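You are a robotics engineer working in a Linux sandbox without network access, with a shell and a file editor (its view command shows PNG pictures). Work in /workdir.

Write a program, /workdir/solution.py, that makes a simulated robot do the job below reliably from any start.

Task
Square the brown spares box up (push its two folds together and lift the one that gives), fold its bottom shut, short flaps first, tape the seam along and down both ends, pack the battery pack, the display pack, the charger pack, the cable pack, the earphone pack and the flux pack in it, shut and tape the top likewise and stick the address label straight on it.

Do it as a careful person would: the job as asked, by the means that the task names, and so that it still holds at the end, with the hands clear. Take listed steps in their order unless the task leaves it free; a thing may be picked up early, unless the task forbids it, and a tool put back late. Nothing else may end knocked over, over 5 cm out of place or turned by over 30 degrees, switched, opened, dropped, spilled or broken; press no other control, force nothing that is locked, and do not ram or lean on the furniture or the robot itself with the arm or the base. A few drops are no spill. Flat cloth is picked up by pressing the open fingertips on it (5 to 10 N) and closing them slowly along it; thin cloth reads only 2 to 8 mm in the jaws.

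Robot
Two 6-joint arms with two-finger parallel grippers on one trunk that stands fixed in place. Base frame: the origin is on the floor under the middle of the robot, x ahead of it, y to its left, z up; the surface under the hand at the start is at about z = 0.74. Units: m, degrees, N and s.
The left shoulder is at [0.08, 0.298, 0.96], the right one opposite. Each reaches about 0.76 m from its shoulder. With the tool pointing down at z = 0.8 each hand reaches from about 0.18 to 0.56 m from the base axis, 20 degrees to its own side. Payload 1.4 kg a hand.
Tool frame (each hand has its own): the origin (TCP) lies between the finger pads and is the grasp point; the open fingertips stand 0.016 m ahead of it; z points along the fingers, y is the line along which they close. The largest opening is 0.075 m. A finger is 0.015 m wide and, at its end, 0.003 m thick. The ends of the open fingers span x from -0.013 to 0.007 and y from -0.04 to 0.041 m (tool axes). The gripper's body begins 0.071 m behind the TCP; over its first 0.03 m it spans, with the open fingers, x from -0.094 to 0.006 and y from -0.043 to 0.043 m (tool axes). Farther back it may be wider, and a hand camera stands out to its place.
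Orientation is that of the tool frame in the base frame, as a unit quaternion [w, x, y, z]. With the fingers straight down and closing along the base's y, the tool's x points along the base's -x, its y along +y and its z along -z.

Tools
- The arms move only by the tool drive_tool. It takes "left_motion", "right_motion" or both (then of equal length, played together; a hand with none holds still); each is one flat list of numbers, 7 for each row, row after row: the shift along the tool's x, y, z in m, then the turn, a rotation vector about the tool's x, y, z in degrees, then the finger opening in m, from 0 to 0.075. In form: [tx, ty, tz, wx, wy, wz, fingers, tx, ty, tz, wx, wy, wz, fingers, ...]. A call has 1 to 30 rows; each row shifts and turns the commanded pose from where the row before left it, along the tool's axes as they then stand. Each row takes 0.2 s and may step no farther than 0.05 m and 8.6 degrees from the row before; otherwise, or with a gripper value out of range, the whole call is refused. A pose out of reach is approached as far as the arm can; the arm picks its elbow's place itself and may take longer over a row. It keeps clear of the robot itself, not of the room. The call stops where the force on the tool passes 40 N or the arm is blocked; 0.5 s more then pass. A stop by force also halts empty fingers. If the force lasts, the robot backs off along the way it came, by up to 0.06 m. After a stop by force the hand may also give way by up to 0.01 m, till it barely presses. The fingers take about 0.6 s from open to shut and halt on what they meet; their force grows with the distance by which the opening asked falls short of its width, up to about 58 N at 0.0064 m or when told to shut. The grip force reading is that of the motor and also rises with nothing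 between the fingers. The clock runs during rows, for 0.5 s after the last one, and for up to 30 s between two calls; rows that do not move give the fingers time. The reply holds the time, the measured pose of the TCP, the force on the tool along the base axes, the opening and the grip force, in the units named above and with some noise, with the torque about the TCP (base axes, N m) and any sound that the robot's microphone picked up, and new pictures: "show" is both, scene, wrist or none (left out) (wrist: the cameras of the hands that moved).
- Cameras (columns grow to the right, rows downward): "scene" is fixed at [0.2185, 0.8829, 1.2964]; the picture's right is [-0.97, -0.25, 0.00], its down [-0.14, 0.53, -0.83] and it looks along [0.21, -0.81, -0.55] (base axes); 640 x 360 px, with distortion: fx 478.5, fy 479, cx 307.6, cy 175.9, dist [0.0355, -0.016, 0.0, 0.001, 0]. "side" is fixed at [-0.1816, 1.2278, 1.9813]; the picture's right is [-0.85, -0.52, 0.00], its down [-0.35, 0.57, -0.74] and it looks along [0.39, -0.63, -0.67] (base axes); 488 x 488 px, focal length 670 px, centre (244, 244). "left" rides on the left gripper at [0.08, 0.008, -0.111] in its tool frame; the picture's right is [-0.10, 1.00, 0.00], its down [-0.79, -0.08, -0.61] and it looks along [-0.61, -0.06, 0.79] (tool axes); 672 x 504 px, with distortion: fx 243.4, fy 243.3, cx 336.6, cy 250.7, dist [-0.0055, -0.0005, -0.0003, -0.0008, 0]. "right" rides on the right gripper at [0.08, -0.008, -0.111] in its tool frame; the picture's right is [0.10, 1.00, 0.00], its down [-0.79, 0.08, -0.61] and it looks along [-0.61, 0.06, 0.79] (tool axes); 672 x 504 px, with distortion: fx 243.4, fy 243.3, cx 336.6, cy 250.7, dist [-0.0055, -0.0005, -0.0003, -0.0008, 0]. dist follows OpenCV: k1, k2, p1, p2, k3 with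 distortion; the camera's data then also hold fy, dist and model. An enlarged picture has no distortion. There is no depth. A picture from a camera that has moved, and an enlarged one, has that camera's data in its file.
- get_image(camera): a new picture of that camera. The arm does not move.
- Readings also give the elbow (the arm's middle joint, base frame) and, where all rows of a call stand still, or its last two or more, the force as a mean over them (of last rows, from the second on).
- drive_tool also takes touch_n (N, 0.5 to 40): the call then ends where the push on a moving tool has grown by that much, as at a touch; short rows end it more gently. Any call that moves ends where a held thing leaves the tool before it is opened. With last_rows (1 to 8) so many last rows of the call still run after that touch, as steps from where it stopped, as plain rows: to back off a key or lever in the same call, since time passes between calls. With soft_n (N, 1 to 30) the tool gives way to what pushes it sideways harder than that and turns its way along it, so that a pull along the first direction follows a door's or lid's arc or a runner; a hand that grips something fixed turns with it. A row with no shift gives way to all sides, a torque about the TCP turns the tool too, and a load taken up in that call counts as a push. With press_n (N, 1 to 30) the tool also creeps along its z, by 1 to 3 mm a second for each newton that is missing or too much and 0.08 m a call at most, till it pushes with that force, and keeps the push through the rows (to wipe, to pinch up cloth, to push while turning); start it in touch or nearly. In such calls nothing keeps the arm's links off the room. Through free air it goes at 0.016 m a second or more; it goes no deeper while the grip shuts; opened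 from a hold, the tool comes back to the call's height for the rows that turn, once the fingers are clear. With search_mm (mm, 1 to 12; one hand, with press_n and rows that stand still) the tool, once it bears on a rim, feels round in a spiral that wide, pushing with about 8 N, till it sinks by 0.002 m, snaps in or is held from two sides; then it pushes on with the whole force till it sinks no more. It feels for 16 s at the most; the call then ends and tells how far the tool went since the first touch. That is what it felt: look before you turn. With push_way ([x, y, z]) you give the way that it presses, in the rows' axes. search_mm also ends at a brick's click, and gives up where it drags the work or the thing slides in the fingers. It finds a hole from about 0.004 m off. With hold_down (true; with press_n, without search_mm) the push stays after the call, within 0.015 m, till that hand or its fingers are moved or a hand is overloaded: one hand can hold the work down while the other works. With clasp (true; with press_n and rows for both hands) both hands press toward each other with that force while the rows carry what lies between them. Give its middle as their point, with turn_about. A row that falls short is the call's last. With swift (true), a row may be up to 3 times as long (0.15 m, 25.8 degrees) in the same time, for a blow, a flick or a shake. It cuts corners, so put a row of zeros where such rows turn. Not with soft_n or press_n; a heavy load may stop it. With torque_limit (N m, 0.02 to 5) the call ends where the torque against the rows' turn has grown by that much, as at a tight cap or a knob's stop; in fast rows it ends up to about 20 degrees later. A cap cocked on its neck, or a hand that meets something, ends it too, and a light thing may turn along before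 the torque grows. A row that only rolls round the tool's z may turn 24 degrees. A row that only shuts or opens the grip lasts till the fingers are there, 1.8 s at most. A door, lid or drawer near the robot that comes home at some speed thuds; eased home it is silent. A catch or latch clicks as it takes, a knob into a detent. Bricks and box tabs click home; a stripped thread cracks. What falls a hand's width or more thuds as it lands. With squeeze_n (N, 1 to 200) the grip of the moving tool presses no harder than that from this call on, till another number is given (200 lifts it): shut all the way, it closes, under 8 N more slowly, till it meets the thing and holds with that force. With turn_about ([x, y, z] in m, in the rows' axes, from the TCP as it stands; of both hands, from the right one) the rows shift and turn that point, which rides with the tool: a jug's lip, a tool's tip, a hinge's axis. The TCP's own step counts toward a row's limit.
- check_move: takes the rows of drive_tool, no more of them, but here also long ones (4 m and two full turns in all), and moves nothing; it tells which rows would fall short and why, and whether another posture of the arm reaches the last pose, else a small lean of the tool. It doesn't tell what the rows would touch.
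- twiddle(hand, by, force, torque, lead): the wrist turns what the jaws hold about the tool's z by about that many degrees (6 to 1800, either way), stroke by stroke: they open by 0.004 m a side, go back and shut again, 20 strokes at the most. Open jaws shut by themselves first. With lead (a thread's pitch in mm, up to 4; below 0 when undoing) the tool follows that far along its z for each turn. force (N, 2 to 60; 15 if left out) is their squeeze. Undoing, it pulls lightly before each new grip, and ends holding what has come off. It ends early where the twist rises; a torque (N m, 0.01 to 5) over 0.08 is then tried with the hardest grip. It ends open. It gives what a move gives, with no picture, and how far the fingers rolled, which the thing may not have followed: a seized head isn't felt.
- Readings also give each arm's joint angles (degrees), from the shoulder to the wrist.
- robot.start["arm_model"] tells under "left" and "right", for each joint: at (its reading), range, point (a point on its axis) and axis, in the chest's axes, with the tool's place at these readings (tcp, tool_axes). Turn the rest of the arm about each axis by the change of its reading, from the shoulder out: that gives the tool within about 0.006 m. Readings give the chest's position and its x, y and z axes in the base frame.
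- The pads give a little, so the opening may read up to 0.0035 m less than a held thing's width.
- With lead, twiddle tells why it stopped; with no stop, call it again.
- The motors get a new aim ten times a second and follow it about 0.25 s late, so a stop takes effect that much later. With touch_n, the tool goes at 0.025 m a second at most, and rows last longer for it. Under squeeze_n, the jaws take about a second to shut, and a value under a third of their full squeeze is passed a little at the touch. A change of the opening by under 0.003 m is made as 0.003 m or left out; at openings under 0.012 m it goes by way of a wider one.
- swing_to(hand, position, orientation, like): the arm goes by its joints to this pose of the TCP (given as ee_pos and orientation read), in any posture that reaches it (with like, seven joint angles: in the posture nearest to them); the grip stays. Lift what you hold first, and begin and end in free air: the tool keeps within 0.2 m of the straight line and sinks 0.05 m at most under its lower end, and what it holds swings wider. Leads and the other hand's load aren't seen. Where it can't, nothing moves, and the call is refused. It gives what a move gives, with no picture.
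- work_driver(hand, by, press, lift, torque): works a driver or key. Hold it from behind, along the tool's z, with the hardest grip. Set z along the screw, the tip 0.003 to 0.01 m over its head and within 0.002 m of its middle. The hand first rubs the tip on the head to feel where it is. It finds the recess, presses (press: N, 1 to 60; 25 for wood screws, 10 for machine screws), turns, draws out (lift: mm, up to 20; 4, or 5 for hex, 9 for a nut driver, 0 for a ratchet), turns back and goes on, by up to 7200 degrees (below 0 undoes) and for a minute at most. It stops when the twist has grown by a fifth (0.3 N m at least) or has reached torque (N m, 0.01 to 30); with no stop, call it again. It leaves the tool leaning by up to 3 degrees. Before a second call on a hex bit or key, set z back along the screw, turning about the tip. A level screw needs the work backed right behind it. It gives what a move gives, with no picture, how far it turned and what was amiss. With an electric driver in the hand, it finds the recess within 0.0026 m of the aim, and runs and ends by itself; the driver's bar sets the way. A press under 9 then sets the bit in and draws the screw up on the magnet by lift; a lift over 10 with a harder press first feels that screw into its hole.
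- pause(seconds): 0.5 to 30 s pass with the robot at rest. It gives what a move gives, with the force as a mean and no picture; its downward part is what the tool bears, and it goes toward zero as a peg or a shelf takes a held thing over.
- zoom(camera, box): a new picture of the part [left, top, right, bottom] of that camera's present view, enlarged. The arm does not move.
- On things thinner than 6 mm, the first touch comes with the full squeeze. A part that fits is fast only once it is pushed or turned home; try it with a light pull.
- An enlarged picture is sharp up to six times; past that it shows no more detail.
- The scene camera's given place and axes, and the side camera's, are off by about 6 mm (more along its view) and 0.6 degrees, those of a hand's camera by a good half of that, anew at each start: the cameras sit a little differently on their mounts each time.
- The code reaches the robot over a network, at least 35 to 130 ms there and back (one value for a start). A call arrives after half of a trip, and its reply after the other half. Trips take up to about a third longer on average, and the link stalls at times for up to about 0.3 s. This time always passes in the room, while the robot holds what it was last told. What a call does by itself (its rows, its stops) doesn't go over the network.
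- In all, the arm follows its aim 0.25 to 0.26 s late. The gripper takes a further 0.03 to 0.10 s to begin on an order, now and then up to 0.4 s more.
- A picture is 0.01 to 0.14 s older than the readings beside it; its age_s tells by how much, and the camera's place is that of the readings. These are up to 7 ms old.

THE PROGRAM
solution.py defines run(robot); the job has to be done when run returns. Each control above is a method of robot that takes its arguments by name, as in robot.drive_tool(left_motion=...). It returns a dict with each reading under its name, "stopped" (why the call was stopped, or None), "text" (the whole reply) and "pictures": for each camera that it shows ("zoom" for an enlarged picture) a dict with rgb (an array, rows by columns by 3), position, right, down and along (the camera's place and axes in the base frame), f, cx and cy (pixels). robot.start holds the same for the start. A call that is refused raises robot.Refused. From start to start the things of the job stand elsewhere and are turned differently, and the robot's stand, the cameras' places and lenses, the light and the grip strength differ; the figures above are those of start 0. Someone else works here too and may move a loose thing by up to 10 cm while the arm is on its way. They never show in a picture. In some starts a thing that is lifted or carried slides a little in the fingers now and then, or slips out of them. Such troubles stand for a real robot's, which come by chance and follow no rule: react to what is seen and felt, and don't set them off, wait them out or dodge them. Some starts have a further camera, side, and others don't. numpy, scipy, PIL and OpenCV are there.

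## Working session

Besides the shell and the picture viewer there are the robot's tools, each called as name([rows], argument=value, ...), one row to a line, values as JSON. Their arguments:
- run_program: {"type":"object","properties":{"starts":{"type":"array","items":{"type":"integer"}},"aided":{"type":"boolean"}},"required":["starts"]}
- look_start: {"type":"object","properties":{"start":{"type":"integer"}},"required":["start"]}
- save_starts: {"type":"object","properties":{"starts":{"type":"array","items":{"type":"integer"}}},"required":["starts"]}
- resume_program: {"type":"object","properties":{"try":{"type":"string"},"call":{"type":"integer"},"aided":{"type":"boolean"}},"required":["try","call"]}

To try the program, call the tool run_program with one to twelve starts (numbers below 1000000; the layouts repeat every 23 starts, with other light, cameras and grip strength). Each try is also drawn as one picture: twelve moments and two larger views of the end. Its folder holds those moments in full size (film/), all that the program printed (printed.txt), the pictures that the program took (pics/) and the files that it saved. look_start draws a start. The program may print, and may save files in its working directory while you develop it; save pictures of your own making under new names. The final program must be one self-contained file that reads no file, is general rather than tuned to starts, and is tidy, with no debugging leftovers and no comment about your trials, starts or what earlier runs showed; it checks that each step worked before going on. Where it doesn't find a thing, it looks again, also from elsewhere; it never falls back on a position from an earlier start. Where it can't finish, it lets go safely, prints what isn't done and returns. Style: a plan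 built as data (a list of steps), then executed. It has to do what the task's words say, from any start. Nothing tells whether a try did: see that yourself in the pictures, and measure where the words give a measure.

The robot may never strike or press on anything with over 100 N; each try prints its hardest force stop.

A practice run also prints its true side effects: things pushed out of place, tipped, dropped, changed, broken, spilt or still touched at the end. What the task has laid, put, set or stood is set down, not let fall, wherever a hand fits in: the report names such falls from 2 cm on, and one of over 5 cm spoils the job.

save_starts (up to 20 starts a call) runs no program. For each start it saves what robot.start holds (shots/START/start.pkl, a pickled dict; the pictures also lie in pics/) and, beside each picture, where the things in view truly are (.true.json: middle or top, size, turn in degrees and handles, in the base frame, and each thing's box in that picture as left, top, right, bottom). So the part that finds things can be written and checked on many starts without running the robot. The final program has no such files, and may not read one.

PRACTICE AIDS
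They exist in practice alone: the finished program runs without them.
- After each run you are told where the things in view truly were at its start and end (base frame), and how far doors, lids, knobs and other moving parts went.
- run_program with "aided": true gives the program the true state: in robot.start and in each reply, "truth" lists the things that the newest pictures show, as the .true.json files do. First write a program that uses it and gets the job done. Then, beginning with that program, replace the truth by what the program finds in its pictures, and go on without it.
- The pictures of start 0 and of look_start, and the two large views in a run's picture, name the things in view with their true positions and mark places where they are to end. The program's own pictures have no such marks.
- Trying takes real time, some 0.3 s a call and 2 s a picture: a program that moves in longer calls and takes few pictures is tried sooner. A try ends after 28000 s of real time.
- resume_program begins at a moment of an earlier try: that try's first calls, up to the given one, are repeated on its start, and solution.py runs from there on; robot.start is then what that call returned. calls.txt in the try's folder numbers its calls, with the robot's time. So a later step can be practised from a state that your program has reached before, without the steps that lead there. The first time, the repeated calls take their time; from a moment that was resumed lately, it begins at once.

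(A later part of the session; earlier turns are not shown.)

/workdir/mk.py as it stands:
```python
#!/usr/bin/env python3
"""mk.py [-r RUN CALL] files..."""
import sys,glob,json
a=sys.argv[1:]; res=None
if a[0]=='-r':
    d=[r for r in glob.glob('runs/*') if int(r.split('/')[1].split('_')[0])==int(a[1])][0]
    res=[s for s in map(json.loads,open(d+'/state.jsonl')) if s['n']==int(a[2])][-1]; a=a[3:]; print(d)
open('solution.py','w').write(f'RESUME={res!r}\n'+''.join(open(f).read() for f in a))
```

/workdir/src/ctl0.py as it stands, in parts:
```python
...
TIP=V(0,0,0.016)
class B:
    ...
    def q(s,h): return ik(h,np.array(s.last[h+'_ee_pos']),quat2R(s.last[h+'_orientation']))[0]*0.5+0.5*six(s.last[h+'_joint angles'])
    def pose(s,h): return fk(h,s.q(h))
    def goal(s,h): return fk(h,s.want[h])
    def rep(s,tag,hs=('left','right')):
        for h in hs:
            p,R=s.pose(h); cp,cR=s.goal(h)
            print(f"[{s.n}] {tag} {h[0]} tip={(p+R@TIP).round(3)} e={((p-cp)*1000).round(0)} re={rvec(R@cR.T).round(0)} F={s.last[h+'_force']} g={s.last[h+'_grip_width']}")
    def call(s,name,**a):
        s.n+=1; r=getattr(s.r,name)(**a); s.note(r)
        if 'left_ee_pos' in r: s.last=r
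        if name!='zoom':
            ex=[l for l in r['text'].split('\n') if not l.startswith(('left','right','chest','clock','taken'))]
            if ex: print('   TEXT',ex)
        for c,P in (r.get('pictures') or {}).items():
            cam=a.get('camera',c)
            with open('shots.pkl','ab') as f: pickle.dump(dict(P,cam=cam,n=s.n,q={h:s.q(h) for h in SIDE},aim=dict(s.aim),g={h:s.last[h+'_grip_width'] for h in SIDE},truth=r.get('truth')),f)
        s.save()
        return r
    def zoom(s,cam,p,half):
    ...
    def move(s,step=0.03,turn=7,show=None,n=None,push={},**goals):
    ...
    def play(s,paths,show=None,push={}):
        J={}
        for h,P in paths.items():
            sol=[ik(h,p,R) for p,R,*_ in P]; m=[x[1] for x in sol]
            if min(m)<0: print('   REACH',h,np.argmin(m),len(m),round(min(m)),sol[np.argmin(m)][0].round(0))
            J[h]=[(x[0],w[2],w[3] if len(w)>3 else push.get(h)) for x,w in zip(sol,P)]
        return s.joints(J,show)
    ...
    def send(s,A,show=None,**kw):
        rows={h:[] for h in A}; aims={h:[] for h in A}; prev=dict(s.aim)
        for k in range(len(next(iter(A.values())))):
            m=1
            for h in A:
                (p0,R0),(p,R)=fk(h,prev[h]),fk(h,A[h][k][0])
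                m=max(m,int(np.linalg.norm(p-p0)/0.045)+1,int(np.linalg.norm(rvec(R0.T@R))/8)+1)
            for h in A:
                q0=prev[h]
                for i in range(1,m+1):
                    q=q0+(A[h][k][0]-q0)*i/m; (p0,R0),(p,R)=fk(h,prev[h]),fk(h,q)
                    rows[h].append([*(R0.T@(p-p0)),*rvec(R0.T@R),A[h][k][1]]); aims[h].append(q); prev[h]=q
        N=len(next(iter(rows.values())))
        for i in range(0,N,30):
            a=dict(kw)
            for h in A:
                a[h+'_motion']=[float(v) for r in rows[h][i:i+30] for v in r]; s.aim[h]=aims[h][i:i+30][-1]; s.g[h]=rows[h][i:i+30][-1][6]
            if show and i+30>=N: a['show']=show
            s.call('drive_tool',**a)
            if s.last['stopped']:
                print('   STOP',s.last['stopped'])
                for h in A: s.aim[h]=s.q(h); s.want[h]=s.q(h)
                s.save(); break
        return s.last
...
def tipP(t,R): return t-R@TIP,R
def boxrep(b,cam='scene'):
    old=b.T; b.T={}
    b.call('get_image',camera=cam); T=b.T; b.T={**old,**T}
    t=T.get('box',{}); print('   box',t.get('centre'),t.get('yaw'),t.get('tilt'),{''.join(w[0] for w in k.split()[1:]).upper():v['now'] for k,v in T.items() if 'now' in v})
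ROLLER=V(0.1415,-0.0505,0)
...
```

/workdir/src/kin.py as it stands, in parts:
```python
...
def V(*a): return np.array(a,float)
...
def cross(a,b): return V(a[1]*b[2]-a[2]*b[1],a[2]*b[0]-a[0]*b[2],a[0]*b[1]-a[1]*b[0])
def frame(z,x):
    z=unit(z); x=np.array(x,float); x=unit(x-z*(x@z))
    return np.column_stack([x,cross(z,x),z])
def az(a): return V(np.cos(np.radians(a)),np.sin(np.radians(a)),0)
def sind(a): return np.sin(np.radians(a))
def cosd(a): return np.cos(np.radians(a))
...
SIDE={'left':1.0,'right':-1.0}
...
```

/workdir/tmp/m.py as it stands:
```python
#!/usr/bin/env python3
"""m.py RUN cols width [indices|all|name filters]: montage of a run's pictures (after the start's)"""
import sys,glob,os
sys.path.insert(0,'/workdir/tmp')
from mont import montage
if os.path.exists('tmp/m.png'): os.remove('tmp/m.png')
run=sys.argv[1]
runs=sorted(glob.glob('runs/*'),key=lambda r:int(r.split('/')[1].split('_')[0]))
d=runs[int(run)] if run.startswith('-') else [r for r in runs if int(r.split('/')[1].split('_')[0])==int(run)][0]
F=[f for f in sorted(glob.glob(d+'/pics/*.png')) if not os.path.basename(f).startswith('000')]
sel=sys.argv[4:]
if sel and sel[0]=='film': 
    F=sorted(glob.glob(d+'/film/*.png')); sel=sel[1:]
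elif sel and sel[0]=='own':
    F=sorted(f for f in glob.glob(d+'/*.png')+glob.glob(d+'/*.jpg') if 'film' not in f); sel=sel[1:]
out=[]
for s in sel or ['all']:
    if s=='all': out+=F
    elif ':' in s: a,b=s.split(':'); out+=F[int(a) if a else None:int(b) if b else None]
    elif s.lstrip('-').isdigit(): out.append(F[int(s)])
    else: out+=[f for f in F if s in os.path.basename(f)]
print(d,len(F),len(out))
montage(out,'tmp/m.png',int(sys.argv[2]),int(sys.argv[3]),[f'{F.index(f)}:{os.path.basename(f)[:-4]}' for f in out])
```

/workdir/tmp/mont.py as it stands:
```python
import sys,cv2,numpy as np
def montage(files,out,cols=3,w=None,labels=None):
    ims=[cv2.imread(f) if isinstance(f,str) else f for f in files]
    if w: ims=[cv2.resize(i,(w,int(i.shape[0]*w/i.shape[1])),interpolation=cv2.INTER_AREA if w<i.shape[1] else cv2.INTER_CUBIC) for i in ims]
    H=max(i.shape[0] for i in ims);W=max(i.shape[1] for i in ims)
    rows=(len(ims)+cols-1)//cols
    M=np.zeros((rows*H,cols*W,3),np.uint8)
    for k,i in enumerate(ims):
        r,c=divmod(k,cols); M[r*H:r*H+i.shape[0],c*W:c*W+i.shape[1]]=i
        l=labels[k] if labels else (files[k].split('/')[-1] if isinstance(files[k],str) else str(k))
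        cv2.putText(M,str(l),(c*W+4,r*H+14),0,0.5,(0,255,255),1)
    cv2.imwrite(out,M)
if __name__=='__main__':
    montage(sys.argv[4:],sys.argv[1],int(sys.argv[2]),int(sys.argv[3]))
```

```bash
cd /workdir && cat > exp/e6.py <<'E'
def run(robot):
    b=B(robot)
    t=b.T['box']; c=V(*t['centre']); c[2]=0.74; u=az(t['yaw']); v=np.cross(Z,u)
    RL=lambda a: frame(-Z*cosd(a)+u*sind(a),-v)
    RR=lambda a: frame(-Z*cosd(a)-u*sind(a),-v)
    aL,aR=45,35
    L=c-0.13*u; Rr=c+0.28*u
    b.move(left=(*tipP(L+0.06*Z,RL(aL)),0),right=(*tipP(Rr+0.06*Z,RR(aR)),0))
    b.move(left=tipP(L+0.015*Z,RL(aL)),right=tipP(Rr+0.015*Z,RR(aR)),step=0.01); b.rep('near')
    b.move(left=tipP(L-0.006*Z,RL(aL)),right=tipP(Rr-0.006*Z,RR(aR)),step=0.005); b.rep('down')
    tip=lambda h: b.pose(h)[0]+b.pose(h)[1]@TIP
    zl,zr=tip('left')[2]-0.74,tip('right')[2]-0.74
    b.move(left=tipP(L+(zl+0.002)*Z,RL(aL)),right=tipP(Rr+(zr+0.002)*Z,RR(aR)),step=0.005); b.rep('up')
    L=c-0.108*u; Rr=c+0.262*u
    b.move(left=tipP(L+(zl+0.001)*Z,RL(aL)),right=tipP(Rr+(zr+0.002)*Z,RR(aR)),step=0.005); b.rep('touch'); boxrep(b)
    Rr=c+0.245*u
    b.move(left=tipP(L+(zl-0.004)*Z,RL(aL)),right=tipP(Rr+(zr+0.002)*Z,RR(aR)),step=0.005); b.rep('push'); boxrep(b)
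    for ths in([3,5,8,11,14,17,20],range(24,49,4),range(52,77,4),range(80,101,4)):
        PL=[];PR=[]
        for th in ths:
            f=c+0.11*u+0.15*(cosd(th)*u+sind(th)*Z)
            PR.append((*tipP(f-0.015*u*(1-min(1,th/60))+Z*(zr-0.003-0.015*min(1,th/40)),RR(aR+th*0.1)),0))
        b.play(dict(right=PR)); b.rep(str(th)); boxrep(b)
    p,R=b.goal('right'); b.move(right=(p+0.04*u,R),step=0.01); boxrep(b)
    b.move(right=(p+0.12*u+0.02*Z,R),step=0.01);boxrep(b); b.call('pause',seconds=3); boxrep(b)
E
./mk.py src/kin.py src/ctl0.py exp/e6.py
```

```text
(no output)
```

run_program(starts=[16], aided=true)

```text
start 16: the program ran to its end; ended at 27 s after 22 calls; force stops 0; side effects: so carton is still touched; picture: runs/012_start16/film.png
truly, at the start (base frame, m): brown spares box middle [0.34, 0.038, 0.742], turned -90.0 degrees; battery pack middle [0.419, 0.266, 0.751], turned -164.0 degrees; brown spares box inside top [0.298, 0.038, 0.818], turned -90.0 degrees; display pack middle [0.363, 0.381, 0.752], turned -40.0 degrees; charger pack middle [0.622, 0.206, 0.758], turned -156.0 degrees; cable pack middle [0.57, 0.333, 0.754], turned -157.0 degrees; earphone pack middle [0.513, 0.203, 0.755], turned 99.0 degrees; flux pack middle [0.326, 0.277, 0.756], turned -9.0 degrees; address label middle [0.569, -0.453, 0.815], turned -94.0 degrees; brown spares box back bottom flap middle [0.254, -0.113, 0.751], turned to 0.0 degrees (shut 90.0, open 0.0); brown spares box left wall middle [0.339, 0.073, 0.748], turned to 2.0 degrees (shut 90.0, open 0.0); brown spares box front bottom flap middle [0.253, 0.037, 0.742], turned to 0.0 degrees (shut 90.0, open 0.0); brown spares box back wall middle [0.341, -0.112, 0.751],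 turned to 178.0 degrees (shut 90.0, open 0.0); brown spares box left bottom flap middle [0.257, 0.072, 0.748], turned to 0.0 degrees (shut 90.0, open 0.0); brown spares box left top flap middle [0.422, 0.074, 0.748], turned to 0.0 degrees (shut 90.0, open 0.0); brown spares box front top flap middle [0.426, 0.039, 0.742], turned to 0.0 degrees (shut 90.0, open 0.0)
truly, at the end (base frame, m): brown spares box middle [0.364, 0.067, 0.742], turned -87.0 degrees; battery pack middle [0.419, 0.266, 0.751], turned -164.0 degrees; brown spares box inside top [0.322, 0.064, 0.818], turned -87.0 degrees; display pack middle [0.363, 0.381, 0.752], turned -40.0 degrees; charger pack middle [0.622, 0.206, 0.758], turned -156.0 degrees; cable pack middle [0.57, 0.333, 0.754], turned -157.0 degrees; earphone pack middle [0.513, 0.203, 0.755], turned 99.0 degrees; flux pack middle [0.321, 0.279, 0.756], turned -12.0 degrees; address label middle [0.569, -0.453, 0.815], turned -94.0 degrees; brown spares box left wall middle [0.362, 0.107, 0.77], turned to 19.1 degrees (shut 90.0, open 0.0); brown spares box left bottom flap middle [0.279, 0.102, 0.77], turned to -0.3 degrees (shut 90.0, open 0.0); brown spares box left top flap middle [0.444, 0.112, 0.77], turned to -0.0 degrees (shut 90.0, open 0.0); brown spares box front bottom flap middle [0.278, 0.062, 0.742], turned to 0.9 degrees (shut 90.0, open 0.0); brown spares box front top flap middle [0.45, 0.072, 0.743], turned to 1.1 degrees (shut 90.0, open 0.0); red tape gun middle [0.451, -0.31, 0.769], turned -1.0 degrees; brown spares box right wall middle [0.375, -0.114, 0.766], turned to 19.1 degrees (shut 90.0, open 0.0)
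truly, parts that move: brown spares box back bottom flap turns from 90 (shut) to 0 (open) degrees: 0 at the start, 0 to 0.2 on the way, 0.2 at the end; brown spares box left wall turns from 90 (shut) to 0 (open) degrees: 2 at the start, 2 to 42.6 on the way, 19.1 at the end; brown spares box front bottom flap turns from 90 (shut) to 0 (open) degrees: 0 at the start, 0 to 0.9 on the way, 0.9 at the end; brown spares box back wall turns from 90 (shut) to 0 (open) degrees: 178 at the start, 137.4 to 178 on the way, 160.9 at the end; brown spares box left bottom flap turns from 90 (shut) to 0 (open) degrees: 0 at the start, -0.3 to 0 on the way, -0.3 at the end; brown spares box left top flap turns from 90 (shut) to 0 (open) degrees: 0 at the start, 0 to 0 on the way, -0 at the end; brown spares box front top flap turns from 90 (shut) to 0 (open) degrees: 0 at the start, 0 to 1.1 on the way, 1.1 at the end; brown spares box back top flap turns from 90 (shut) to 0 (open) degrees: 0 at the start, 0 to 0.2 on the way, 0.2 at the end
0.0
[5] touch r tip=[ 0.338 -0.224  0.743] e=[-2. -0. -2.] re=[-0.  0. -0.] F=[3.6, -2.6, -3.1] g=0.0
   box [0.34, 0.038, 0.742] -90.0 0 {'LW': 2.0, 'LTF': 0.0, 'BW': 178.0, 'LBF': 0.0, 'BBF': 0.0, 'FTF': 0.0, 'FBF': 0.0}
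[7] push l tip=[0.343 0.147 0.739] e=[3. 1. 4.] re=[-0.  0.  0.] F=[-4.0, 3.7, 6.7] g=0.0
[7] push r tip=[ 0.341 -0.219  0.742] e=[  0. -11.  -3.] re=[-2. -0. -1.] F=[1.8, -8.1, 1.3] g=0.0
   box [0.341, 0.038, 0.742] -89.0 0 {'LW': 2.0, 'LTF': 0.0, 'BW': 178.0, 'LBF': 0.0, 'BBF': 0.0, 'FTF': 0.0, 'BTF': 0.0}
[9] 20 l tip=[0.343 0.147 0.739] e=[3. 1. 4.] re=[-0.  0.  0.] F=[-3.3, 2.9, 6.5] g=0.0
[9] 20 r tip=[ 0.341 -0.217  0.778] e=[  1. -14.  -6.] re=[-3.  0. -0.] F=[0.1, -4.1, -2.4] g=0.0
   box [0.341, 0.039, 0.752] -89.0 5 {'LW': 2.0, 'LTF': 0.0, 'BW': 178.0, 'LBF': 0.0, 'BBF': 0.0, 'FTF': -0.0, 'FBF': 0.0}
[11] 48 l tip=[0.348 0.154 0.739] e=[7. 8. 4.] re=[-0.  0.  2.] F=[-2.7, 9.7, 8.5] g=0.0
[11] 48 r tip=[ 0.348 -0.2    0.827] e=[  8. -29.  -9.] re=[-7. -2. -1.] F=[-0.3, -13.1, 0.7] g=0.0
   box [0.347, 0.049, 0.767] -89.0 13 {'LW': 2.0, 'LTF': 0.0, 'LBF': 0.0, 'BW': 178.0, 'BBF': 0.0, 'FTF': -0.0, 'FBF': 0.0}
[13] 76 l tip=[0.349 0.165 0.738] e=[ 9. 19.  4.] re=[1. 1. 3.] F=[-0.7, 18.2, 12.3] g=0.0
[13] 76 r tip=[ 0.363 -0.182  0.848] e=[ 21. -70. -20.] re=[-16.  -5.  -4.] F=[0.9, -26.0, 5.3] g=0.0
   box [0.356, 0.063, 0.774] -87.0 17 {'LW': 2.0, 'LBF': 0.0, 'LTF': 0.0, 'BW': 178.0, 'BBF': 0.0, 'FBF': 0.1, 'FTF': -0.0}
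   TEXT ['stops so far: 1', 'stopped in row 6 (right hand): the arm was blocked (hand on something outside); the commanded pose is now the measured one']
   STOP stopped in row 6 (right hand): the arm was blocked (hand on something outside); the commanded pose is now the measured one
[15] 100 l tip=[0.351 0.176 0.739] e=[11. 29.  5.] re=[3. 1. 4.] F=[0.1, 2.5, 1.0] g=0.0
[15] 100 r tip=[ 0.373 -0.11   0.842] e=[0. 0. 0.] re=[0. 0. 0.] F=[1.5, -1.0, -0.7] g=0.0
   box [0.365, 0.07, 0.769] -86.0 14 {'LW': 41.7, 'RBF': -0.3, 'LBF': -0.3, 'BW': 138.3, 'LTF': -0.0, 'BBF': 0.2, 'FBF': 0.9}
   TEXT ['stops so far: 1']
   box [0.363, 0.067, 0.749] -87.0 4 {'LW': 37.1, 'RBF': -0.3, 'LBF': -0.3, 'LTF': -0.0, 'BW': 142.9, 'BBF': 0.2, 'FBF': 0.9}
   TEXT ['stops so far: 1']
   box [0.364, 0.067, 0.742] -87.0 0 {'LW': 19.1, 'LBF': -0.3, 'LTF': -0.0, 'FBF': 0.9, 'FTF': 1.1, 'BW': 160.9}
   TEXT ['stops so far: 1']
   box [0.364, 0.067, 0.742] -87.0 0 {'LW': 19.1, 'LBF': -0.3, 'LTF': -0.0, 'FBF': 0.9, 'FTF': 1.1, 'BW': 160.9}
```

```bash
cd /workdir && cat > exp/e7.py <<'E'
def run(robot):
    b=B(robot)
    t=b.T['box']; c=V(*t['centre']); c[2]=0.74; u=az(t['yaw']); v=np.cross(Z,u)
    RL=lambda a: frame(-Z*cosd(a)+u*sind(a),-v)
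    RR=lambda a: frame(-Z*cosd(a)-u*sind(a),-v)
    aL,aR=55,45
    fold=lambda th: c+0.11*u+0.0035*Z+0.15*(cosd(th)*u+sind(th)*Z)
    p,R=b.goal('left'); b.move(left=(p+0.02*Z-0.02*u,R))
    b.move(left=tipP(c-0.125*u+0.01*Z,RL(aL)),right=tipP(fold(19)+0.03*u+0.05*Z,RR(aR)))
    b.move(left=tipP(c-0.112*u+0.001*Z,RL(aL)),right=tipP(fold(19)+0.02*u-0.01*Z,RR(aR)),step=0.01)
    b.move(left=tipP(c-0.112*u-0.006*Z,RL(aL)),right=tipP(fold(19)-0.018*u-0.01*Z,RR(aR)),step=0.005); b.rep('touch'); boxrep(b)
    b.zoom('scene',c-0.11*u,0.03)
    def tip(th): return fold(th)-0.018*(cosd(th)*u+sind(th)*Z)+0.003*(sind(th)*u-cosd(th)*Z)-0.012*u*(1-min(1,th/70))
    for top in (60,90,110,125):
        for ths in (range(20,top+1,5),):
            b.play(dict(right=[(*tipP(tip(th),RR(aR)),0) for th in ths])); b.rep(str(top)); boxrep(b)
        b.play(dict(right=[(*tipP(tip(th)+0.02*u*min(1,(top-th)/20),RR(aR)),0) for th in range(top,top-50,-5)])); b.rep('back',['right']); boxrep(b)
        b.call('pause',seconds=3); boxrep(b)
        b.play(dict(right=[(*tipP(tip(th)+0.02*u,RR(aR)),0) for th in range(top-50,14,-5)] or [(*tipP(tip(15)+0.02*u,RR(aR)),0)])); boxrep(b)
E
./mk.py -r 12 22 src/kin.py src/ctl0.py exp/e7.py
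```

```text
runs/012_start16
```

resume_program(try="012_start16", call=22, aided=true)

```text
start 16: the program ran to its end; ended at 84 s after 38 calls; force stops 0; side effects: so battery is still touched; picture: runs/013_start16/film.png
truly, at the start (base frame, m): brown spares box middle [0.34, 0.038, 0.742], turned -90.0 degrees; battery pack middle [0.419, 0.266, 0.751], turned -164.0 degrees; brown spares box inside top [0.298, 0.038, 0.818], turned -90.0 degrees; display pack middle [0.363, 0.381, 0.752], turned -40.0 degrees; charger pack middle [0.622, 0.206, 0.758], turned -156.0 degrees; cable pack middle [0.57, 0.333, 0.754], turned -157.0 degrees; earphone pack middle [0.513, 0.203, 0.755], turned 99.0 degrees; flux pack middle [0.326, 0.277, 0.756], turned -9.0 degrees; address label middle [0.569, -0.453, 0.815], turned -94.0 degrees; brown spares box back bottom flap middle [0.254, -0.113, 0.751], turned to 0.0 degrees (shut 90.0, open 0.0); brown spares box left wall middle [0.339, 0.073, 0.748], turned to 2.0 degrees (shut 90.0, open 0.0); brown spares box front bottom flap middle [0.253, 0.037, 0.742], turned to 0.0 degrees (shut 90.0, open 0.0); brown spares box back wall middle [0.341, -0.112, 0.751], turned to 178.0 degrees (shut 90.0, open 0.0); brown spares box left bottom flap middle [0.257, 0.072, 0.748], turned to 0.0 degrees (shut 90.0, open 0.0); brown spares box left top flap middle [0.422, 0.074, 0.748], turned to 0.0 degrees (shut 90.0, open 0.0); brown spares box front top flap middle [0.426, 0.039, 0.742], turned to 0.0 degrees (shut 90.0, open 0.0)
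truly, at the end (base frame, m): brown spares box middle [0.362, 0.1, 0.742], turned -86.0 degrees; battery pack middle [0.42, 0.266, 0.751], turned -164.0 degrees; brown spares box inside top [0.32, 0.097, 0.818], turned -86.0 degrees; display pack middle [0.363, 0.381, 0.752], turned -40.0 degrees; charger pack middle [0.622, 0.206, 0.758], turned -156.0 degrees; cable pack middle [0.57, 0.333, 0.754], turned -157.0 degrees; earphone pack middle [0.513, 0.203, 0.755], turned 99.0 degrees; flux pack middle [0.321, 0.279, 0.756], turned -12.0 degrees; address label middle [0.569, -0.453, 0.815], turned -94.0 degrees; brown spares box left wall middle [0.359, 0.139, 0.77], turned to 18.7 degrees (shut 90.0, open 0.0); brown spares box left top flap middle [0.441, 0.144, 0.77], turned to -0.0 degrees (shut 90.0, open 0.0); brown spares box right wall middle [0.373, -0.082, 0.766], turned to 18.7 degrees (shut 90.0, open 0.0); brown spares box left bottom flap middle [0.277, 0.134, 0.77], turned to -0.3 degrees (shut 90.0, open 0.0); brown spares box front top flap middle [0.448, 0.105, 0.742], turned to 1.0 degrees (shut 90.0, open 0.0); brown spares box right bottom flap middle [0.291, -0.087, 0.766], turned to -0.4 degrees (shut 90.0, open 0.0); red tape gun middle [0.451, -0.31, 0.769], turned -1.0 degrees
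truly, parts that move: brown spares box back bottom flap turns from 90 (shut) to 0 (open) degrees: 0 at the start, 0 to 0.2 on the way, 0.2 at the end; brown spares box left wall turns from 90 (shut) to 0 (open) degrees: 2 at the start, 2 to 42.6 on the way, 18.7 at the end; brown spares box front bottom flap turns from 90 (shut) to 0 (open) degrees: 0 at the start, 0 to 0.9 on the way, 0.8 at the end; brown spares box back wall turns from 90 (shut) to 0 (open) degrees: 178 at the start, 137.4 to 178 on the way, 161.3 at the end; brown spares box left bottom flap turns from 90 (shut) to 0 (open) degrees: 0 at the start, -0.3 to 0 on the way, -0.3 at the end; brown spares box left top flap turns from 90 (shut) to 0 (open) degrees: 0 at the start, 0 to 0 on the way, -0 at the end; brown spares box front top flap turns from 90 (shut) to 0 (open) degrees: 0 at the start, 0 to 1.2 on the way, 1 at the end; brown spares box back top flap turns from 90 (shut) to 0 (open) degrees: 0 at the start, 0 to 0.2 on the way, 0.2 at the end
r tip=[ 0.37  -0.053  0.87 ] e=[ 0. -7. -5.] re=[-3. -1.  1.] F=[-3.5, -1.5, 1.3] g=0.0
   box [0.362, 0.1, 0.742] -86.0 0 {'LW': 18.7, 'BW': 161.3, 'LTF': -0.0, 'BBF': 0.2, 'LBF': -0.3, 'BTF': 0.2, 'FTF': 1.0}
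   TEXT ['stops so far: 1']
[39] back r tip=[ 0.375 -0.163  0.836] e=[-1. -8.  2.] re=[-3. -1.  0.] F=[-1.1, -0.1, 1.9] g=0.0
   box [0.362, 0.1, 0.742] -86.0 0 {'LW': 18.7, 'LTF': -0.0, 'LBF': -0.3, 'BW': 161.3, 'FTF': 1.0, 'FBF': 0.8, 'BBF': 0.2}
   TEXT ['stops so far: 1']
   box [0.362, 0.1, 0.742] -86.0 0 {'LW': 18.7, 'LTF': -0.0, 'LBF': -0.3, 'BW': 161.3, 'FTF': 1.0, 'FBF': 0.8, 'BBF': 0.2}
   TEXT ['stops so far: 1']
   box [0.362, 0.1, 0.742] -86.0 0 {'LW': 18.7, 'LTF': -0.0, 'LBF': -0.3, 'FTF': 1.0, 'FBF': 0.8, 'BW': 161.3}
   TEXT ['stops so far: 1']
[45] 110 l tip=[0.366 0.21  0.745] e=[ 7. 30. 12.] re=[3. 1. 4.] F=[-3.1, -0.4, 2.6] g=0.0
[45] 110 r tip=[ 0.366 -0.009  0.861] e=[-2. -8. -7.] re=[-3. -1.  1.] F=[-3.8, -2.9, 0.5] g=0.0
   box [0.362, 0.1, 0.742] -86.0 0 {'LW': 18.7, 'BW': 161.3, 'LTF': -0.0, 'BBF': 0.2, 'LBF': -0.3, 'BTF': 0.2, 'FTF': 1.0}
   TEXT ['stops so far: 1']
[47] back r tip=[ 0.371 -0.127  0.862] e=[-2. -6.  1.] re=[-3. -1.  0.] F=[0.1, -0.3, 1.8] g=0.0
   box [0.362, 0.1, 0.742] -86.0 0 {'LW': 18.7, 'LTF': -0.0, 'BW': 161.3, 'LBF': -0.3, 'BBF': 0.2, 'FTF': 1.0, 'BTF': 0.2}
   TEXT ['stops so far: 1']
   box [0.362, 0.1, 0.742] -86.0 0 {'LW': 18.7, 'LTF': -0.0, 'BW': 161.3, 'LBF': -0.3, 'BBF': 0.2, 'FTF': 1.0, 'BTF': 0.2}
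   TEXT ['stops so far: 1']
   box [0.362, 0.1, 0.742] -86.0 0 {'LW': 18.7, 'LTF': -0.0, 'LBF': -0.3, 'FTF': 1.0, 'FBF': 0.8, 'BW': 161.3}
   TEXT ['stops so far: 1']
[53] 125 l tip=[0.366 0.209 0.745] e=[ 7. 30. 12.] re=[3. 1. 4.] F=[-2.8, 0.3, 2.8] g=0.0
[53] 125 r tip=[0.363 0.02  0.844] e=[-3. -9. -9.] re=[-3. -1.  1.] F=[-3.6, -1.7, 0.4] g=0.0
   box [0.362, 0.1, 0.742] -86.0 0 {'LW': 18.7, 'BW': 161.3, 'LTF': -0.0, 'BBF': 0.2, 'LBF': -0.3, 'BTF': 0.2, 'FTF': 1.0}
   TEXT ['stops so far: 1']
[55] back r tip=[ 0.37  -0.096  0.868] e=[-2. -7. -4.] re=[-3.  0. -0.] F=[4.8, 1.2, -1.0] g=0.0
   box [0.362, 0.1, 0.742] -86.0 0 {'LW': 18.7, 'BW': 161.3, 'LTF': -0.0, 'LBF': -0.3, 'BBF': 0.2, 'BTF': 0.2, 'FTF': 1.0}
   TEXT ['stops so far: 1']
   box [0.362, 0.1, 0.742] -86.0 0 {'LW': 18.7, 'BW': 161.3, 'LTF': -0.0, 'LBF': -0.3, 'BBF': 0.2, 'BTF': 0.2, 'FTF': 1.0}
   TEXT ['stops so far: 1']
   box [0.362, 0.1, 0.742] -86.0 0 {'LW': 18.7, 'LTF': -0.0, 'LBF': -0.3, 'FTF': 1.0, 'FBF': 0.8, 'BW': 161.3}
```

```bash
cd /workdir && python3 - <<'E'
s=open('src/ctl0.py').read()
s=s.replace("for h in A: s.aim[h]=s.q(h); s.want[h]=s.q(h)\n","for h in SIDE: s.aim[h]=s.q(h); s.want[h]=s.q(h)\n")
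s=s.replace("('left','right','chest','clock','taken')","('left','right','chest','clock','taken','stops so far')")
s=s.replace("""print('   box',t.get('centre'),t.get('yaw'),t.get('tilt'),{''.join(w[0] for w in k.split()[1:]).upper():v['now'] for k,v in T.items() if 'now' in v})""",
"""N={k.replace('back','kack'):v['now'] for k,v in T.items() if 'now' in v}
    th=[v if 'kack' not in k else round(180-v,1) for k,v in N.items() if 'wall' in k]
    print('   box',t.get('centre'),t.get('yaw'),t.get('tilt'),'th',th[:1],' '.join(f"{''.join(w[0] for w in k.split()[1:3]).upper()}={v:.0f}" for k,v in sorted(N.items()) if 'flap' in k and abs(v)>2))""")
open('src/ctl0.py','w').write(s)
E
head -8 runs/013_start16/printed.txt; tmp/m.py 13 2 1400 zoom 0
```

```text
   TEXT ['stops so far: 1']
   TEXT ['stops so far: 1']
   TEXT ['stops so far: 1']
   TEXT ['stops so far: 1']
[26] touch l tip=[0.365 0.21  0.745] e=[ 6. 31. 11.] re=[4. 1. 4.] F=[-2.6, -0.7, 3.9] g=0.0
[26] touch r tip=[ 0.376 -0.179  0.78 ] e=[ -0. -12.  -1.] re=[-3. -0.  0.] F=[3.4, -1.6, -2.1] g=0.0
   box [0.364, 0.068, 0.742] -86.0 0 {'LW': 19.1, 'BW': 160.9, 'LTF': -0.0, 'BBF': 0.2, 'LBF': -0.3, 'BTF': 0.2}
   TEXT ['stops so far: 1']
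runs/013_start16 19 2
```

View /workdir/tmp/m.png

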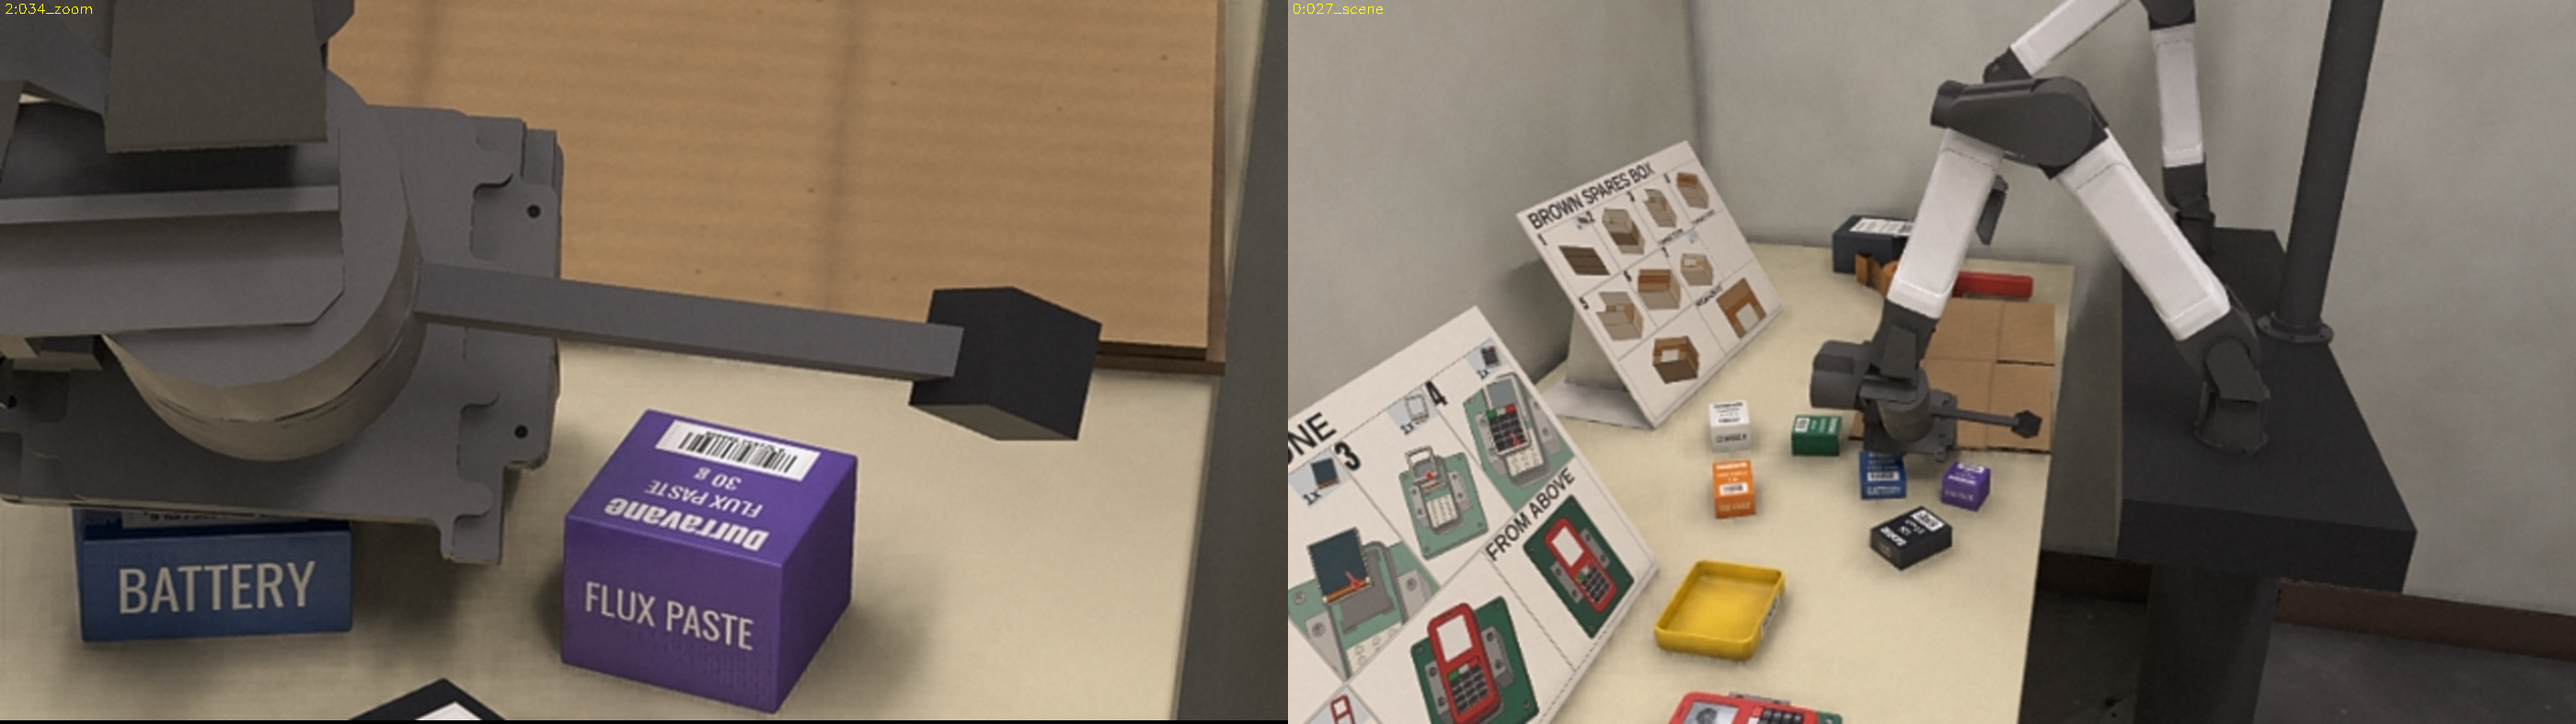

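```bash
cd /workdir && python3 - <<'E'
s=open('exp/e7.py').read()
s=s.replace("    b=B(robot)\n","    b=B(robot); b.aim['left']=b.q('left'); b.want['left']=b.q('left')\n").replace("aL,aR=55,45","aL,aR=45,45").replace("    b.zoom('scene',c-0.11*u,0.03)\n","")
s=s.replace("(60,90,110,125)","(60,90,105,118)").replace("b.rep('back',['right']); ","").replace("        b.call('pause',seconds=3); boxrep(b)\n","")
open('exp/e7.py','w').write(s)
E
./mk.py -r 12 22 src/kin.py src/ctl0.py exp/e7.py
```

```text
runs/012_start16
```

resume_program(try="012_start16", call=22, aided=true)

```text
start 16: the program ran to its end; ended at 68 s after 29 calls; force stops 0; side effects: so carton is still touched; picture: runs/014_start16/film.png
truly, at the start (base frame, m): brown spares box middle [0.34, 0.038, 0.742], turned -90.0 degrees; battery pack middle [0.419, 0.266, 0.751], turned -164.0 degrees; brown spares box inside top [0.298, 0.038, 0.818], turned -90.0 degrees; display pack middle [0.363, 0.381, 0.752], turned -40.0 degrees; charger pack middle [0.622, 0.206, 0.758], turned -156.0 degrees; cable pack middle [0.57, 0.333, 0.754], turned -157.0 degrees; earphone pack middle [0.513, 0.203, 0.755], turned 99.0 degrees; flux pack middle [0.326, 0.277, 0.756], turned -9.0 degrees; address label middle [0.569, -0.453, 0.815], turned -94.0 degrees; brown spares box back bottom flap middle [0.254, -0.113, 0.751], turned to 0.0 degrees (shut 90.0, open 0.0); brown spares box left wall middle [0.339, 0.073, 0.748], turned to 2.0 degrees (shut 90.0, open 0.0); brown spares box front bottom flap middle [0.253, 0.037, 0.742], turned to 0.0 degrees (shut 90.0, open 0.0); brown spares box back wall middle [0.341, -0.112, 0.751], turned to 178.0 degrees (shut 90.0, open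 0.0); brown spares box left bottom flap middle [0.257, 0.072, 0.748], turned to 0.0 degrees (shut 90.0, open 0.0); brown spares box left top flap middle [0.422, 0.074, 0.748], turned to 0.0 degrees (shut 90.0, open 0.0); brown spares box front top flap middle [0.426, 0.039, 0.742], turned to 0.0 degrees (shut 90.0, open 0.0)
truly, at the end (base frame, m): brown spares box middle [0.35, 0.068, 0.742], turned -87.0 degrees; battery pack middle [0.419, 0.266, 0.751], turned -164.0 degrees; brown spares box inside top [0.308, 0.065, 0.818], turned -87.0 degrees; display pack middle [0.363, 0.381, 0.752], turned -40.0 degrees; charger pack middle [0.622, 0.206, 0.758], turned -156.0 degrees; cable pack middle [0.57, 0.333, 0.754], turned -157.0 degrees; earphone pack middle [0.513, 0.203, 0.755], turned 99.0 degrees; flux pack middle [0.321, 0.279, 0.756], turned -12.0 degrees; address label middle [0.569, -0.453, 0.815], turned -94.0 degrees; brown spares box left wall middle [0.348, 0.108, 0.771], turned to 20.1 degrees (shut 90.0, open 0.0); brown spares box right wall middle [0.36, -0.113, 0.768], turned to 20.1 degrees (shut 90.0, open 0.0); brown spares box left top flap middle [0.431, 0.112, 0.771], turned to -0.0 degrees (shut 90.0, open 0.0); brown spares box back wall middle [0.357, -0.073, 0.797], turned to 159.9 degrees (shut 90.0, open 0.0); brown spares box left bottom flap middle [0.266, 0.104, 0.771], turned to -0.3 degrees (shut 90.0, open 0.0); brown spares box right bottom flap middle [0.277, -0.117, 0.767], turned to -0.3 degrees (shut 90.0, open 0.0); red tape gun middle [0.451, -0.31, 0.769], turned -1.0 degrees
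truly, parts that move: brown spares box back bottom flap turns from 90 (shut) to 0 (open) degrees: 0 at the start, 0 to 0 on the way, 0 at the end; brown spares box left wall turns from 90 (shut) to 0 (open) degrees: 2 at the start, 2 to 56 on the way, 20.1 at the end; brown spares box front bottom flap turns from 90 (shut) to 0 (open) degrees: 0 at the start, 0 to 0.9 on the way, 0.9 at the end; brown spares box back wall turns from 90 (shut) to 0 (open) degrees: 178 at the start, 124 to 178 on the way, 159.9 at the end; brown spares box left bottom flap turns from 90 (shut) to 0 (open) degrees: 0 at the start, -0.3 to 0 on the way, -0.3 at the end; brown spares box left top flap turns from 90 (shut) to 0 (open) degrees: 0 at the start, 0 to 0 on the way, -0 at the end; brown spares box front top flap turns from 90 (shut) to 0 (open) degrees: 0 at the start, 0 to 0 on the way, 0 at the end; brown spares box right wall turns from 90 (shut) to 0 (open) degrees: 19.1 at the start, 19.1 to 56 on the way, 20.1 at the end
[26] touch l tip=[0.36  0.178 0.738] e=[ 2. -1.  4.] re=[-0. -0. -0.] F=[-3.5, 0.3, 6.7] g=0.0
[26] touch r tip=[ 0.375 -0.179  0.78 ] e=[ -1. -12.  -2.] re=[-3. -0.  0.] F=[3.4, -2.9, -2.0] g=0.0
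   box [0.364, 0.068, 0.742] -86.0 0 th [19.1] 
[28] 60 l tip=[0.36  0.178 0.738] e=[ 2. -1.  4.] re=[-1. -0. -0.] F=[-3.2, 1.2, 6.1] g=0.0
[28] 60 r tip=[ 0.374 -0.123  0.851] e=[  1. -12.  -5.] re=[-4. -1. -0.] F=[0.1, -3.1, -1.3] g=0.0
   box [0.364, 0.067, 0.742] -86.0 0 th [56.0] 
   box [0.36, 0.067, 0.742] -87.0 0 th [20.4] 
   box [0.36, 0.067, 0.742] -87.0 0 th [20.4] 
[34] 90 l tip=[0.36  0.178 0.738] e=[ 2. -1.  4.] re=[-1. -0. -0.] F=[-2.4, -0.2, 6.4] g=0.0
[34] 90 r tip=[ 0.37  -0.062  0.865] e=[ -0. -15.  -9.] re=[-5. -0. -0.] F=[-4.9, -4.6, 0.8] g=0.0
   box [0.357, 0.071, 0.774] -87.0 17 th [54.1] 
   box [0.356, 0.067, 0.744] -87.0 1 th [35.8] 
   box [0.356, 0.067, 0.742] -87.0 0 th [19.8] 
[40] 105 l tip=[0.36  0.178 0.738] e=[ 2. -1.  4.] re=[-1. -0. -0.] F=[-3.0, -0.5, 5.1] g=0.0
[40] 105 r tip=[ 0.371 -0.026  0.863] e=[  3. -14.  -8.] re=[-5. -1. -1.] F=[-3.8, -2.7, 0.4] g=0.0
   box [0.353, 0.081, 0.798] -87.0 30 th [44.2] 
   box [0.353, 0.068, 0.758] -87.0 9 th [36.3] 
   box [0.353, 0.067, 0.742] -87.0 0 th [20.2] 
[46] 118 l tip=[0.36  0.178 0.738] e=[ 2. -1.  4.] re=[-1.  0.  0.] F=[-2.5, -0.1, 4.9] g=0.0
[46] 118 r tip=[ 0.372 -0.013  0.858] e=[  4. -22.  -6.] re=[-5. -1. -1.] F=[-3.0, -10.7, 4.8] g=0.0
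   box [0.35, 0.084, 0.803] -87.0 33 th [40.8] 
   box [0.35, 0.071, 0.77] -87.0 15 th [35.8] 
   box [0.35, 0.068, 0.742] -87.0 0 th [20.1]
```

```bash
cd /workdir && cat > exp/e7.py <<'E'
def run(robot):
    b=B(robot); b.aim['left']=b.q('left'); b.want['left']=b.q('left')
    t=b.T['box']; c=V(*t['centre']); c[2]=0.74; u=az(t['yaw']); v=np.cross(Z,u)
    RL=lambda a: frame(-Z*cosd(a)+u*sind(a),-v)
    RR=lambda a: frame(-Z*cosd(a)-u*sind(a),-v)
    aL,aR=45,0
    fold=lambda th: c+0.11*u+0.0035*Z+0.15*(cosd(th)*u+sind(th)*Z)
    p,R=b.goal('left'); b.move(left=(p+0.02*Z-0.02*u,R))
    b.move(left=tipP(c-0.125*u+0.01*Z,RL(aL)),right=tipP(fold(19)+0.04*u+0.05*Z,RR(aR)))
    b.move(left=tipP(c-0.112*u+0.001*Z,RL(aL)),right=tipP(fold(19)+0.03*u-0.02*Z,RR(aR)),step=0.01)
    b.move(left=tipP(c-0.112*u-0.008*Z,RL(aL)),right=tipP(fold(19)-0.00*u-0.02*Z,RR(aR)),step=0.005); b.rep('touch'); boxrep(b)
    def tip(th): 
        a=-th*0.15
        return (*tipP(fold(th)+0.00*u+0.02*RR(a)[:,2],RR(a)),0)
    for top in (60,90,105,118):
        b.play(dict(right=[tip(th) for th in range(20,top+1,5)])); b.rep(str(top)); boxrep(b)
        b.play(dict(right=[tip(th) for th in range(top,top-40,-5)])); boxrep(b)
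        b.play(dict(right=[tip(th) for th in range(top-40,14,-5)])); boxrep(b)
E
./mk.py -r 12 22 src/kin.py src/ctl0.py exp/e7.py
```

```text
runs/012_start16
```

resume_program(try="012_start16", call=22, aided=true)

```text
start 16: the program ran to its end; ended at 69 s after 29 calls; force stops 0; side effects: none; picture: runs/015_start16/film.png
truly, at the start (base frame, m): brown spares box middle [0.34, 0.038, 0.742], turned -90.0 degrees; battery pack middle [0.419, 0.266, 0.751], turned -164.0 degrees; brown spares box inside top [0.298, 0.038, 0.818], turned -90.0 degrees; display pack middle [0.363, 0.381, 0.752], turned -40.0 degrees; charger pack middle [0.622, 0.206, 0.758], turned -156.0 degrees; cable pack middle [0.57, 0.333, 0.754], turned -157.0 degrees; earphone pack middle [0.513, 0.203, 0.755], turned 99.0 degrees; flux pack middle [0.326, 0.277, 0.756], turned -9.0 degrees; address label middle [0.569, -0.453, 0.815], turned -94.0 degrees; brown spares box back bottom flap middle [0.254, -0.113, 0.751], turned to 0.0 degrees (shut 90.0, open 0.0); brown spares box left wall middle [0.339, 0.073, 0.748], turned to 2.0 degrees (shut 90.0, open 0.0); brown spares box front bottom flap middle [0.253, 0.037, 0.742], turned to 0.0 degrees (shut 90.0, open 0.0); brown spares box back wall middle [0.341, -0.112, 0.751], turned to 178.0 degrees (shut 90.0, open 0.0); brown spares box left bottom flap middle [0.257, 0.072, 0.748], turned to 0.0 degrees (shut 90.0, open 0.0); brown spares box left top flap middle [0.422, 0.074, 0.748], turned to 0.0 degrees (shut 90.0, open 0.0); brown spares box front top flap middle [0.426, 0.039, 0.742], turned to 0.0 degrees (shut 90.0, open 0.0)
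truly, at the end (base frame, m): brown spares box middle [0.364, 0.064, 0.742], turned -91.0 degrees; battery pack middle [0.419, 0.266, 0.751], turned -164.0 degrees; brown spares box inside top [0.322, 0.064, 0.818], turned -91.0 degrees; display pack middle [0.363, 0.381, 0.752], turned -40.0 degrees; charger pack middle [0.622, 0.206, 0.758], turned -156.0 degrees; cable pack middle [0.57, 0.333, 0.754], turned -157.0 degrees; earphone pack middle [0.516, 0.204, 0.755], turned 103.0 degrees; flux pack middle [0.321, 0.279, 0.756], turned -12.0 degrees; address label middle [0.569, -0.453, 0.815], turned -94.0 degrees; brown spares box left wall middle [0.365, 0.146, 0.813], turned to 66.7 degrees (shut 90.0, open 0.0); brown spares box left bottom flap middle [0.283, 0.147, 0.813], turned to -0.2 degrees (shut 90.0, open 0.0); brown spares box right wall middle [0.363, -0.078, 0.812], turned to 66.7 degrees (shut 90.0, open 0.0); brown spares box left top flap middle [0.448, 0.144, 0.813], turned to 1.2 degrees (shut 90.0, open 0.0); brown spares box right top flap middle [0.445, -0.079, 0.812], turned to -0.3 degrees (shut 90.0, open 0.0); brown spares box right bottom flap middle [0.28, -0.077, 0.812], turned to -0.3 degrees (shut 90.0, open 0.0); brown spares box front bottom flap middle [0.278, 0.065, 0.742], turned to 1.0 degrees (shut 90.0, open 0.0)
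truly, parts that move: brown spares box back bottom flap turns from 90 (shut) to 0 (open) degrees: 0 at the start, 0 to 0 on the way, 0 at the end; brown spares box left wall turns from 90 (shut) to 0 (open) degrees: 2 at the start, 2 to 126.7 on the way, 66.7 at the end; brown spares box front bottom flap turns from 90 (shut) to 0 (open) degrees: 0 at the start, 0 to 1 on the way, 1 at the end; brown spares box back wall turns from 90 (shut) to 0 (open) degrees: 178 at the start, 53.3 to 178 on the way, 87.1 at the end; brown spares box left bottom flap turns from 90 (shut) to 0 (open) degrees: 0 at the start, -0.3 to 0 on the way, -0.2 at the end; brown spares box left top flap turns from 90 (shut) to 0 (open) degrees: 0 at the start, 0 to 6.8 on the way, 1.2 at the end; brown spares box front top flap turns from 90 (shut) to 0 (open) degrees: 0 at the start, 0 to 0 on the way, 0 at the end; brown spares box right wall turns from 90 (shut) to 0 (open) degrees: 19.1 at the start, 16.9 to 126.7 on the way, 66.7 at the end
[26] touch l tip=[0.358 0.177 0.738] e=[-0. -2.  6.] re=[-1.  0.  0.] F=[-3.6, 0.5, 7.5] g=0.0
[26] touch r tip=[ 0.376 -0.196  0.775] e=[ -2. -11.   3.] re=[-3. -0. -0.] F=[-4.6, -2.1, 0.7] g=0.0
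   box [0.364, 0.067, 0.742] -87.0 0 th [19.1] 
[28] 60 l tip=[0.358 0.177 0.738] e=[-0. -1.  6.] re=[-1.  0.  0.] F=[-3.7, 1.3, 6.7] g=0.0
[28] 60 r tip=[ 0.373 -0.143  0.858] e=[ -1. -20.   4.] re=[-6. -1.  1.] F=[-3.9, -6.1, 0.3] g=0.0
   box [0.366, 0.067, 0.742] -88.0 0 th [55.7] 
   box [0.366, 0.067, 0.742] -87.0 0 th [22.7] 
   box [0.366, 0.067, 0.742] -87.0 0 th [16.9] 
[34] 90 l tip=[0.358 0.177 0.738] e=[-0. -2.  6.] re=[-1.  0.  0.] F=[-3.8, 0.2, 6.2] g=0.0
[34] 90 r tip=[ 0.373 -0.068  0.884] e=[  2. -19.   9.] re=[-5. -2.  1.] F=[-3.4, -5.3, 4.0] g=0.0
   box [0.367, 0.067, 0.743] -87.0 1 th [89.3] 
   box [0.367, 0.067, 0.742] -87.0 0 th [59.8] 
   box [0.368, 0.067, 0.742] -87.0 0 th [31.2] 
   REACH right 17 18 -6 [ 44.  62.  35.  94. 102.  42.]
[40] 105 l tip=[0.358 0.177 0.738] e=[-0. -1.  6.] re=[-1.  1.  1.] F=[-1.9, 0.3, 5.1] g=0.0
[40] 105 r tip=[ 0.383 -0.012  0.863] e=[14. -2. -6.] re=[-1. -4.  1.] F=[-2.8, -6.5, 1.9] g=0.0
   box [0.374, 0.065, 0.743] -86.0 1 th [114.0] LT=6
   REACH right 0 8 -6 [ 44.  62.  35.  94. 102.  42.]
   box [0.368, 0.066, 0.742] -89.0 0 th [77.9] 
   box [0.368, 0.066, 0.742] -89.0 0 th [39.0] 
   REACH right 18 20 -12 [ 46.  68.  24. 100. 102.  44.]
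[46] 118 l tip=[0.358 0.178 0.738] e=[ 0. -1.  6.] re=[-2.  1.  2.] F=[-2.4, 2.0, 3.8] g=0.0
[46] 118 r tip=[0.389 0.001 0.852] e=[28. -6. -6.] re=[-1. -6.  2.] F=[-3.4, -7.7, 3.8] g=0.0
   box [0.38, 0.052, 0.746] -86.0 2 th [126.7] LT=7
   REACH right 0 8 -16 [ 47.  69.  24.  99. 103.  46.]
   box [0.364, 0.063, 0.742] -91.0 0 th [92.9] 
   box [0.364, 0.064, 0.742] -91.0 0 th [66.7]
```

```bash
cd /workdir && cat > exp/e7.py <<'E'
def run(robot):
    b=B(robot); b.aim['left']=b.q('left'); b.want['left']=b.q('left')
    t=b.T['box']; c=V(*t['centre']); c[2]=0.74; u=az(t['yaw']); v=np.cross(Z,u)
    RL=lambda a: frame(-Z*cosd(a)+u*sind(a),-v)
    RR=lambda a: frame(-Z*cosd(a)-u*sind(a)+0.25*v,-v)
    aL,aR=45,0
    fold=lambda th: c+0.11*u+0.0035*Z+0.15*(cosd(th)*u+sind(th)*Z)
    p,R=b.goal('left'); b.move(left=(p+0.02*Z-0.02*u,R))
    b.move(left=tipP(c-0.125*u+0.01*Z,RL(aL)),right=tipP(fold(19)+0.04*u+0.05*Z,RR(aR)))
    b.move(left=tipP(c-0.112*u+0.001*Z,RL(aL)),right=tipP(fold(19)+0.03*u-0.02*Z,RR(aR)),step=0.01)
    b.move(left=tipP(c-0.112*u-0.008*Z,RL(aL)),right=tipP(fold(19)-0.00*u-0.02*Z,RR(aR)),step=0.005)
    def tip(th,out=0): 
        return (*tipP(fold(th)+(0.004+out)*u+0.025*RR(0)[:,2],RR(0)),0)
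    for top,hold in ((90,0),(90,10),(90,25),(112,0),(112,10),(112,25)):
        b.play(dict(right=[tip(th) for th in range(20,top+1,4)])); boxrep(b)
        if hold: b.call('pause',seconds=hold); b.rep('held',['right'])
        b.play(dict(right=[tip(th,min(0.05,(top-th)*0.001)) for th in range(top,14,-8)])); boxrep(b)
    b.call('pause',seconds=20); boxrep(b)
E
./mk.py -r 12 22 src/kin.py src/ctl0.py exp/e7.py
```

```text
runs/012_start16
```

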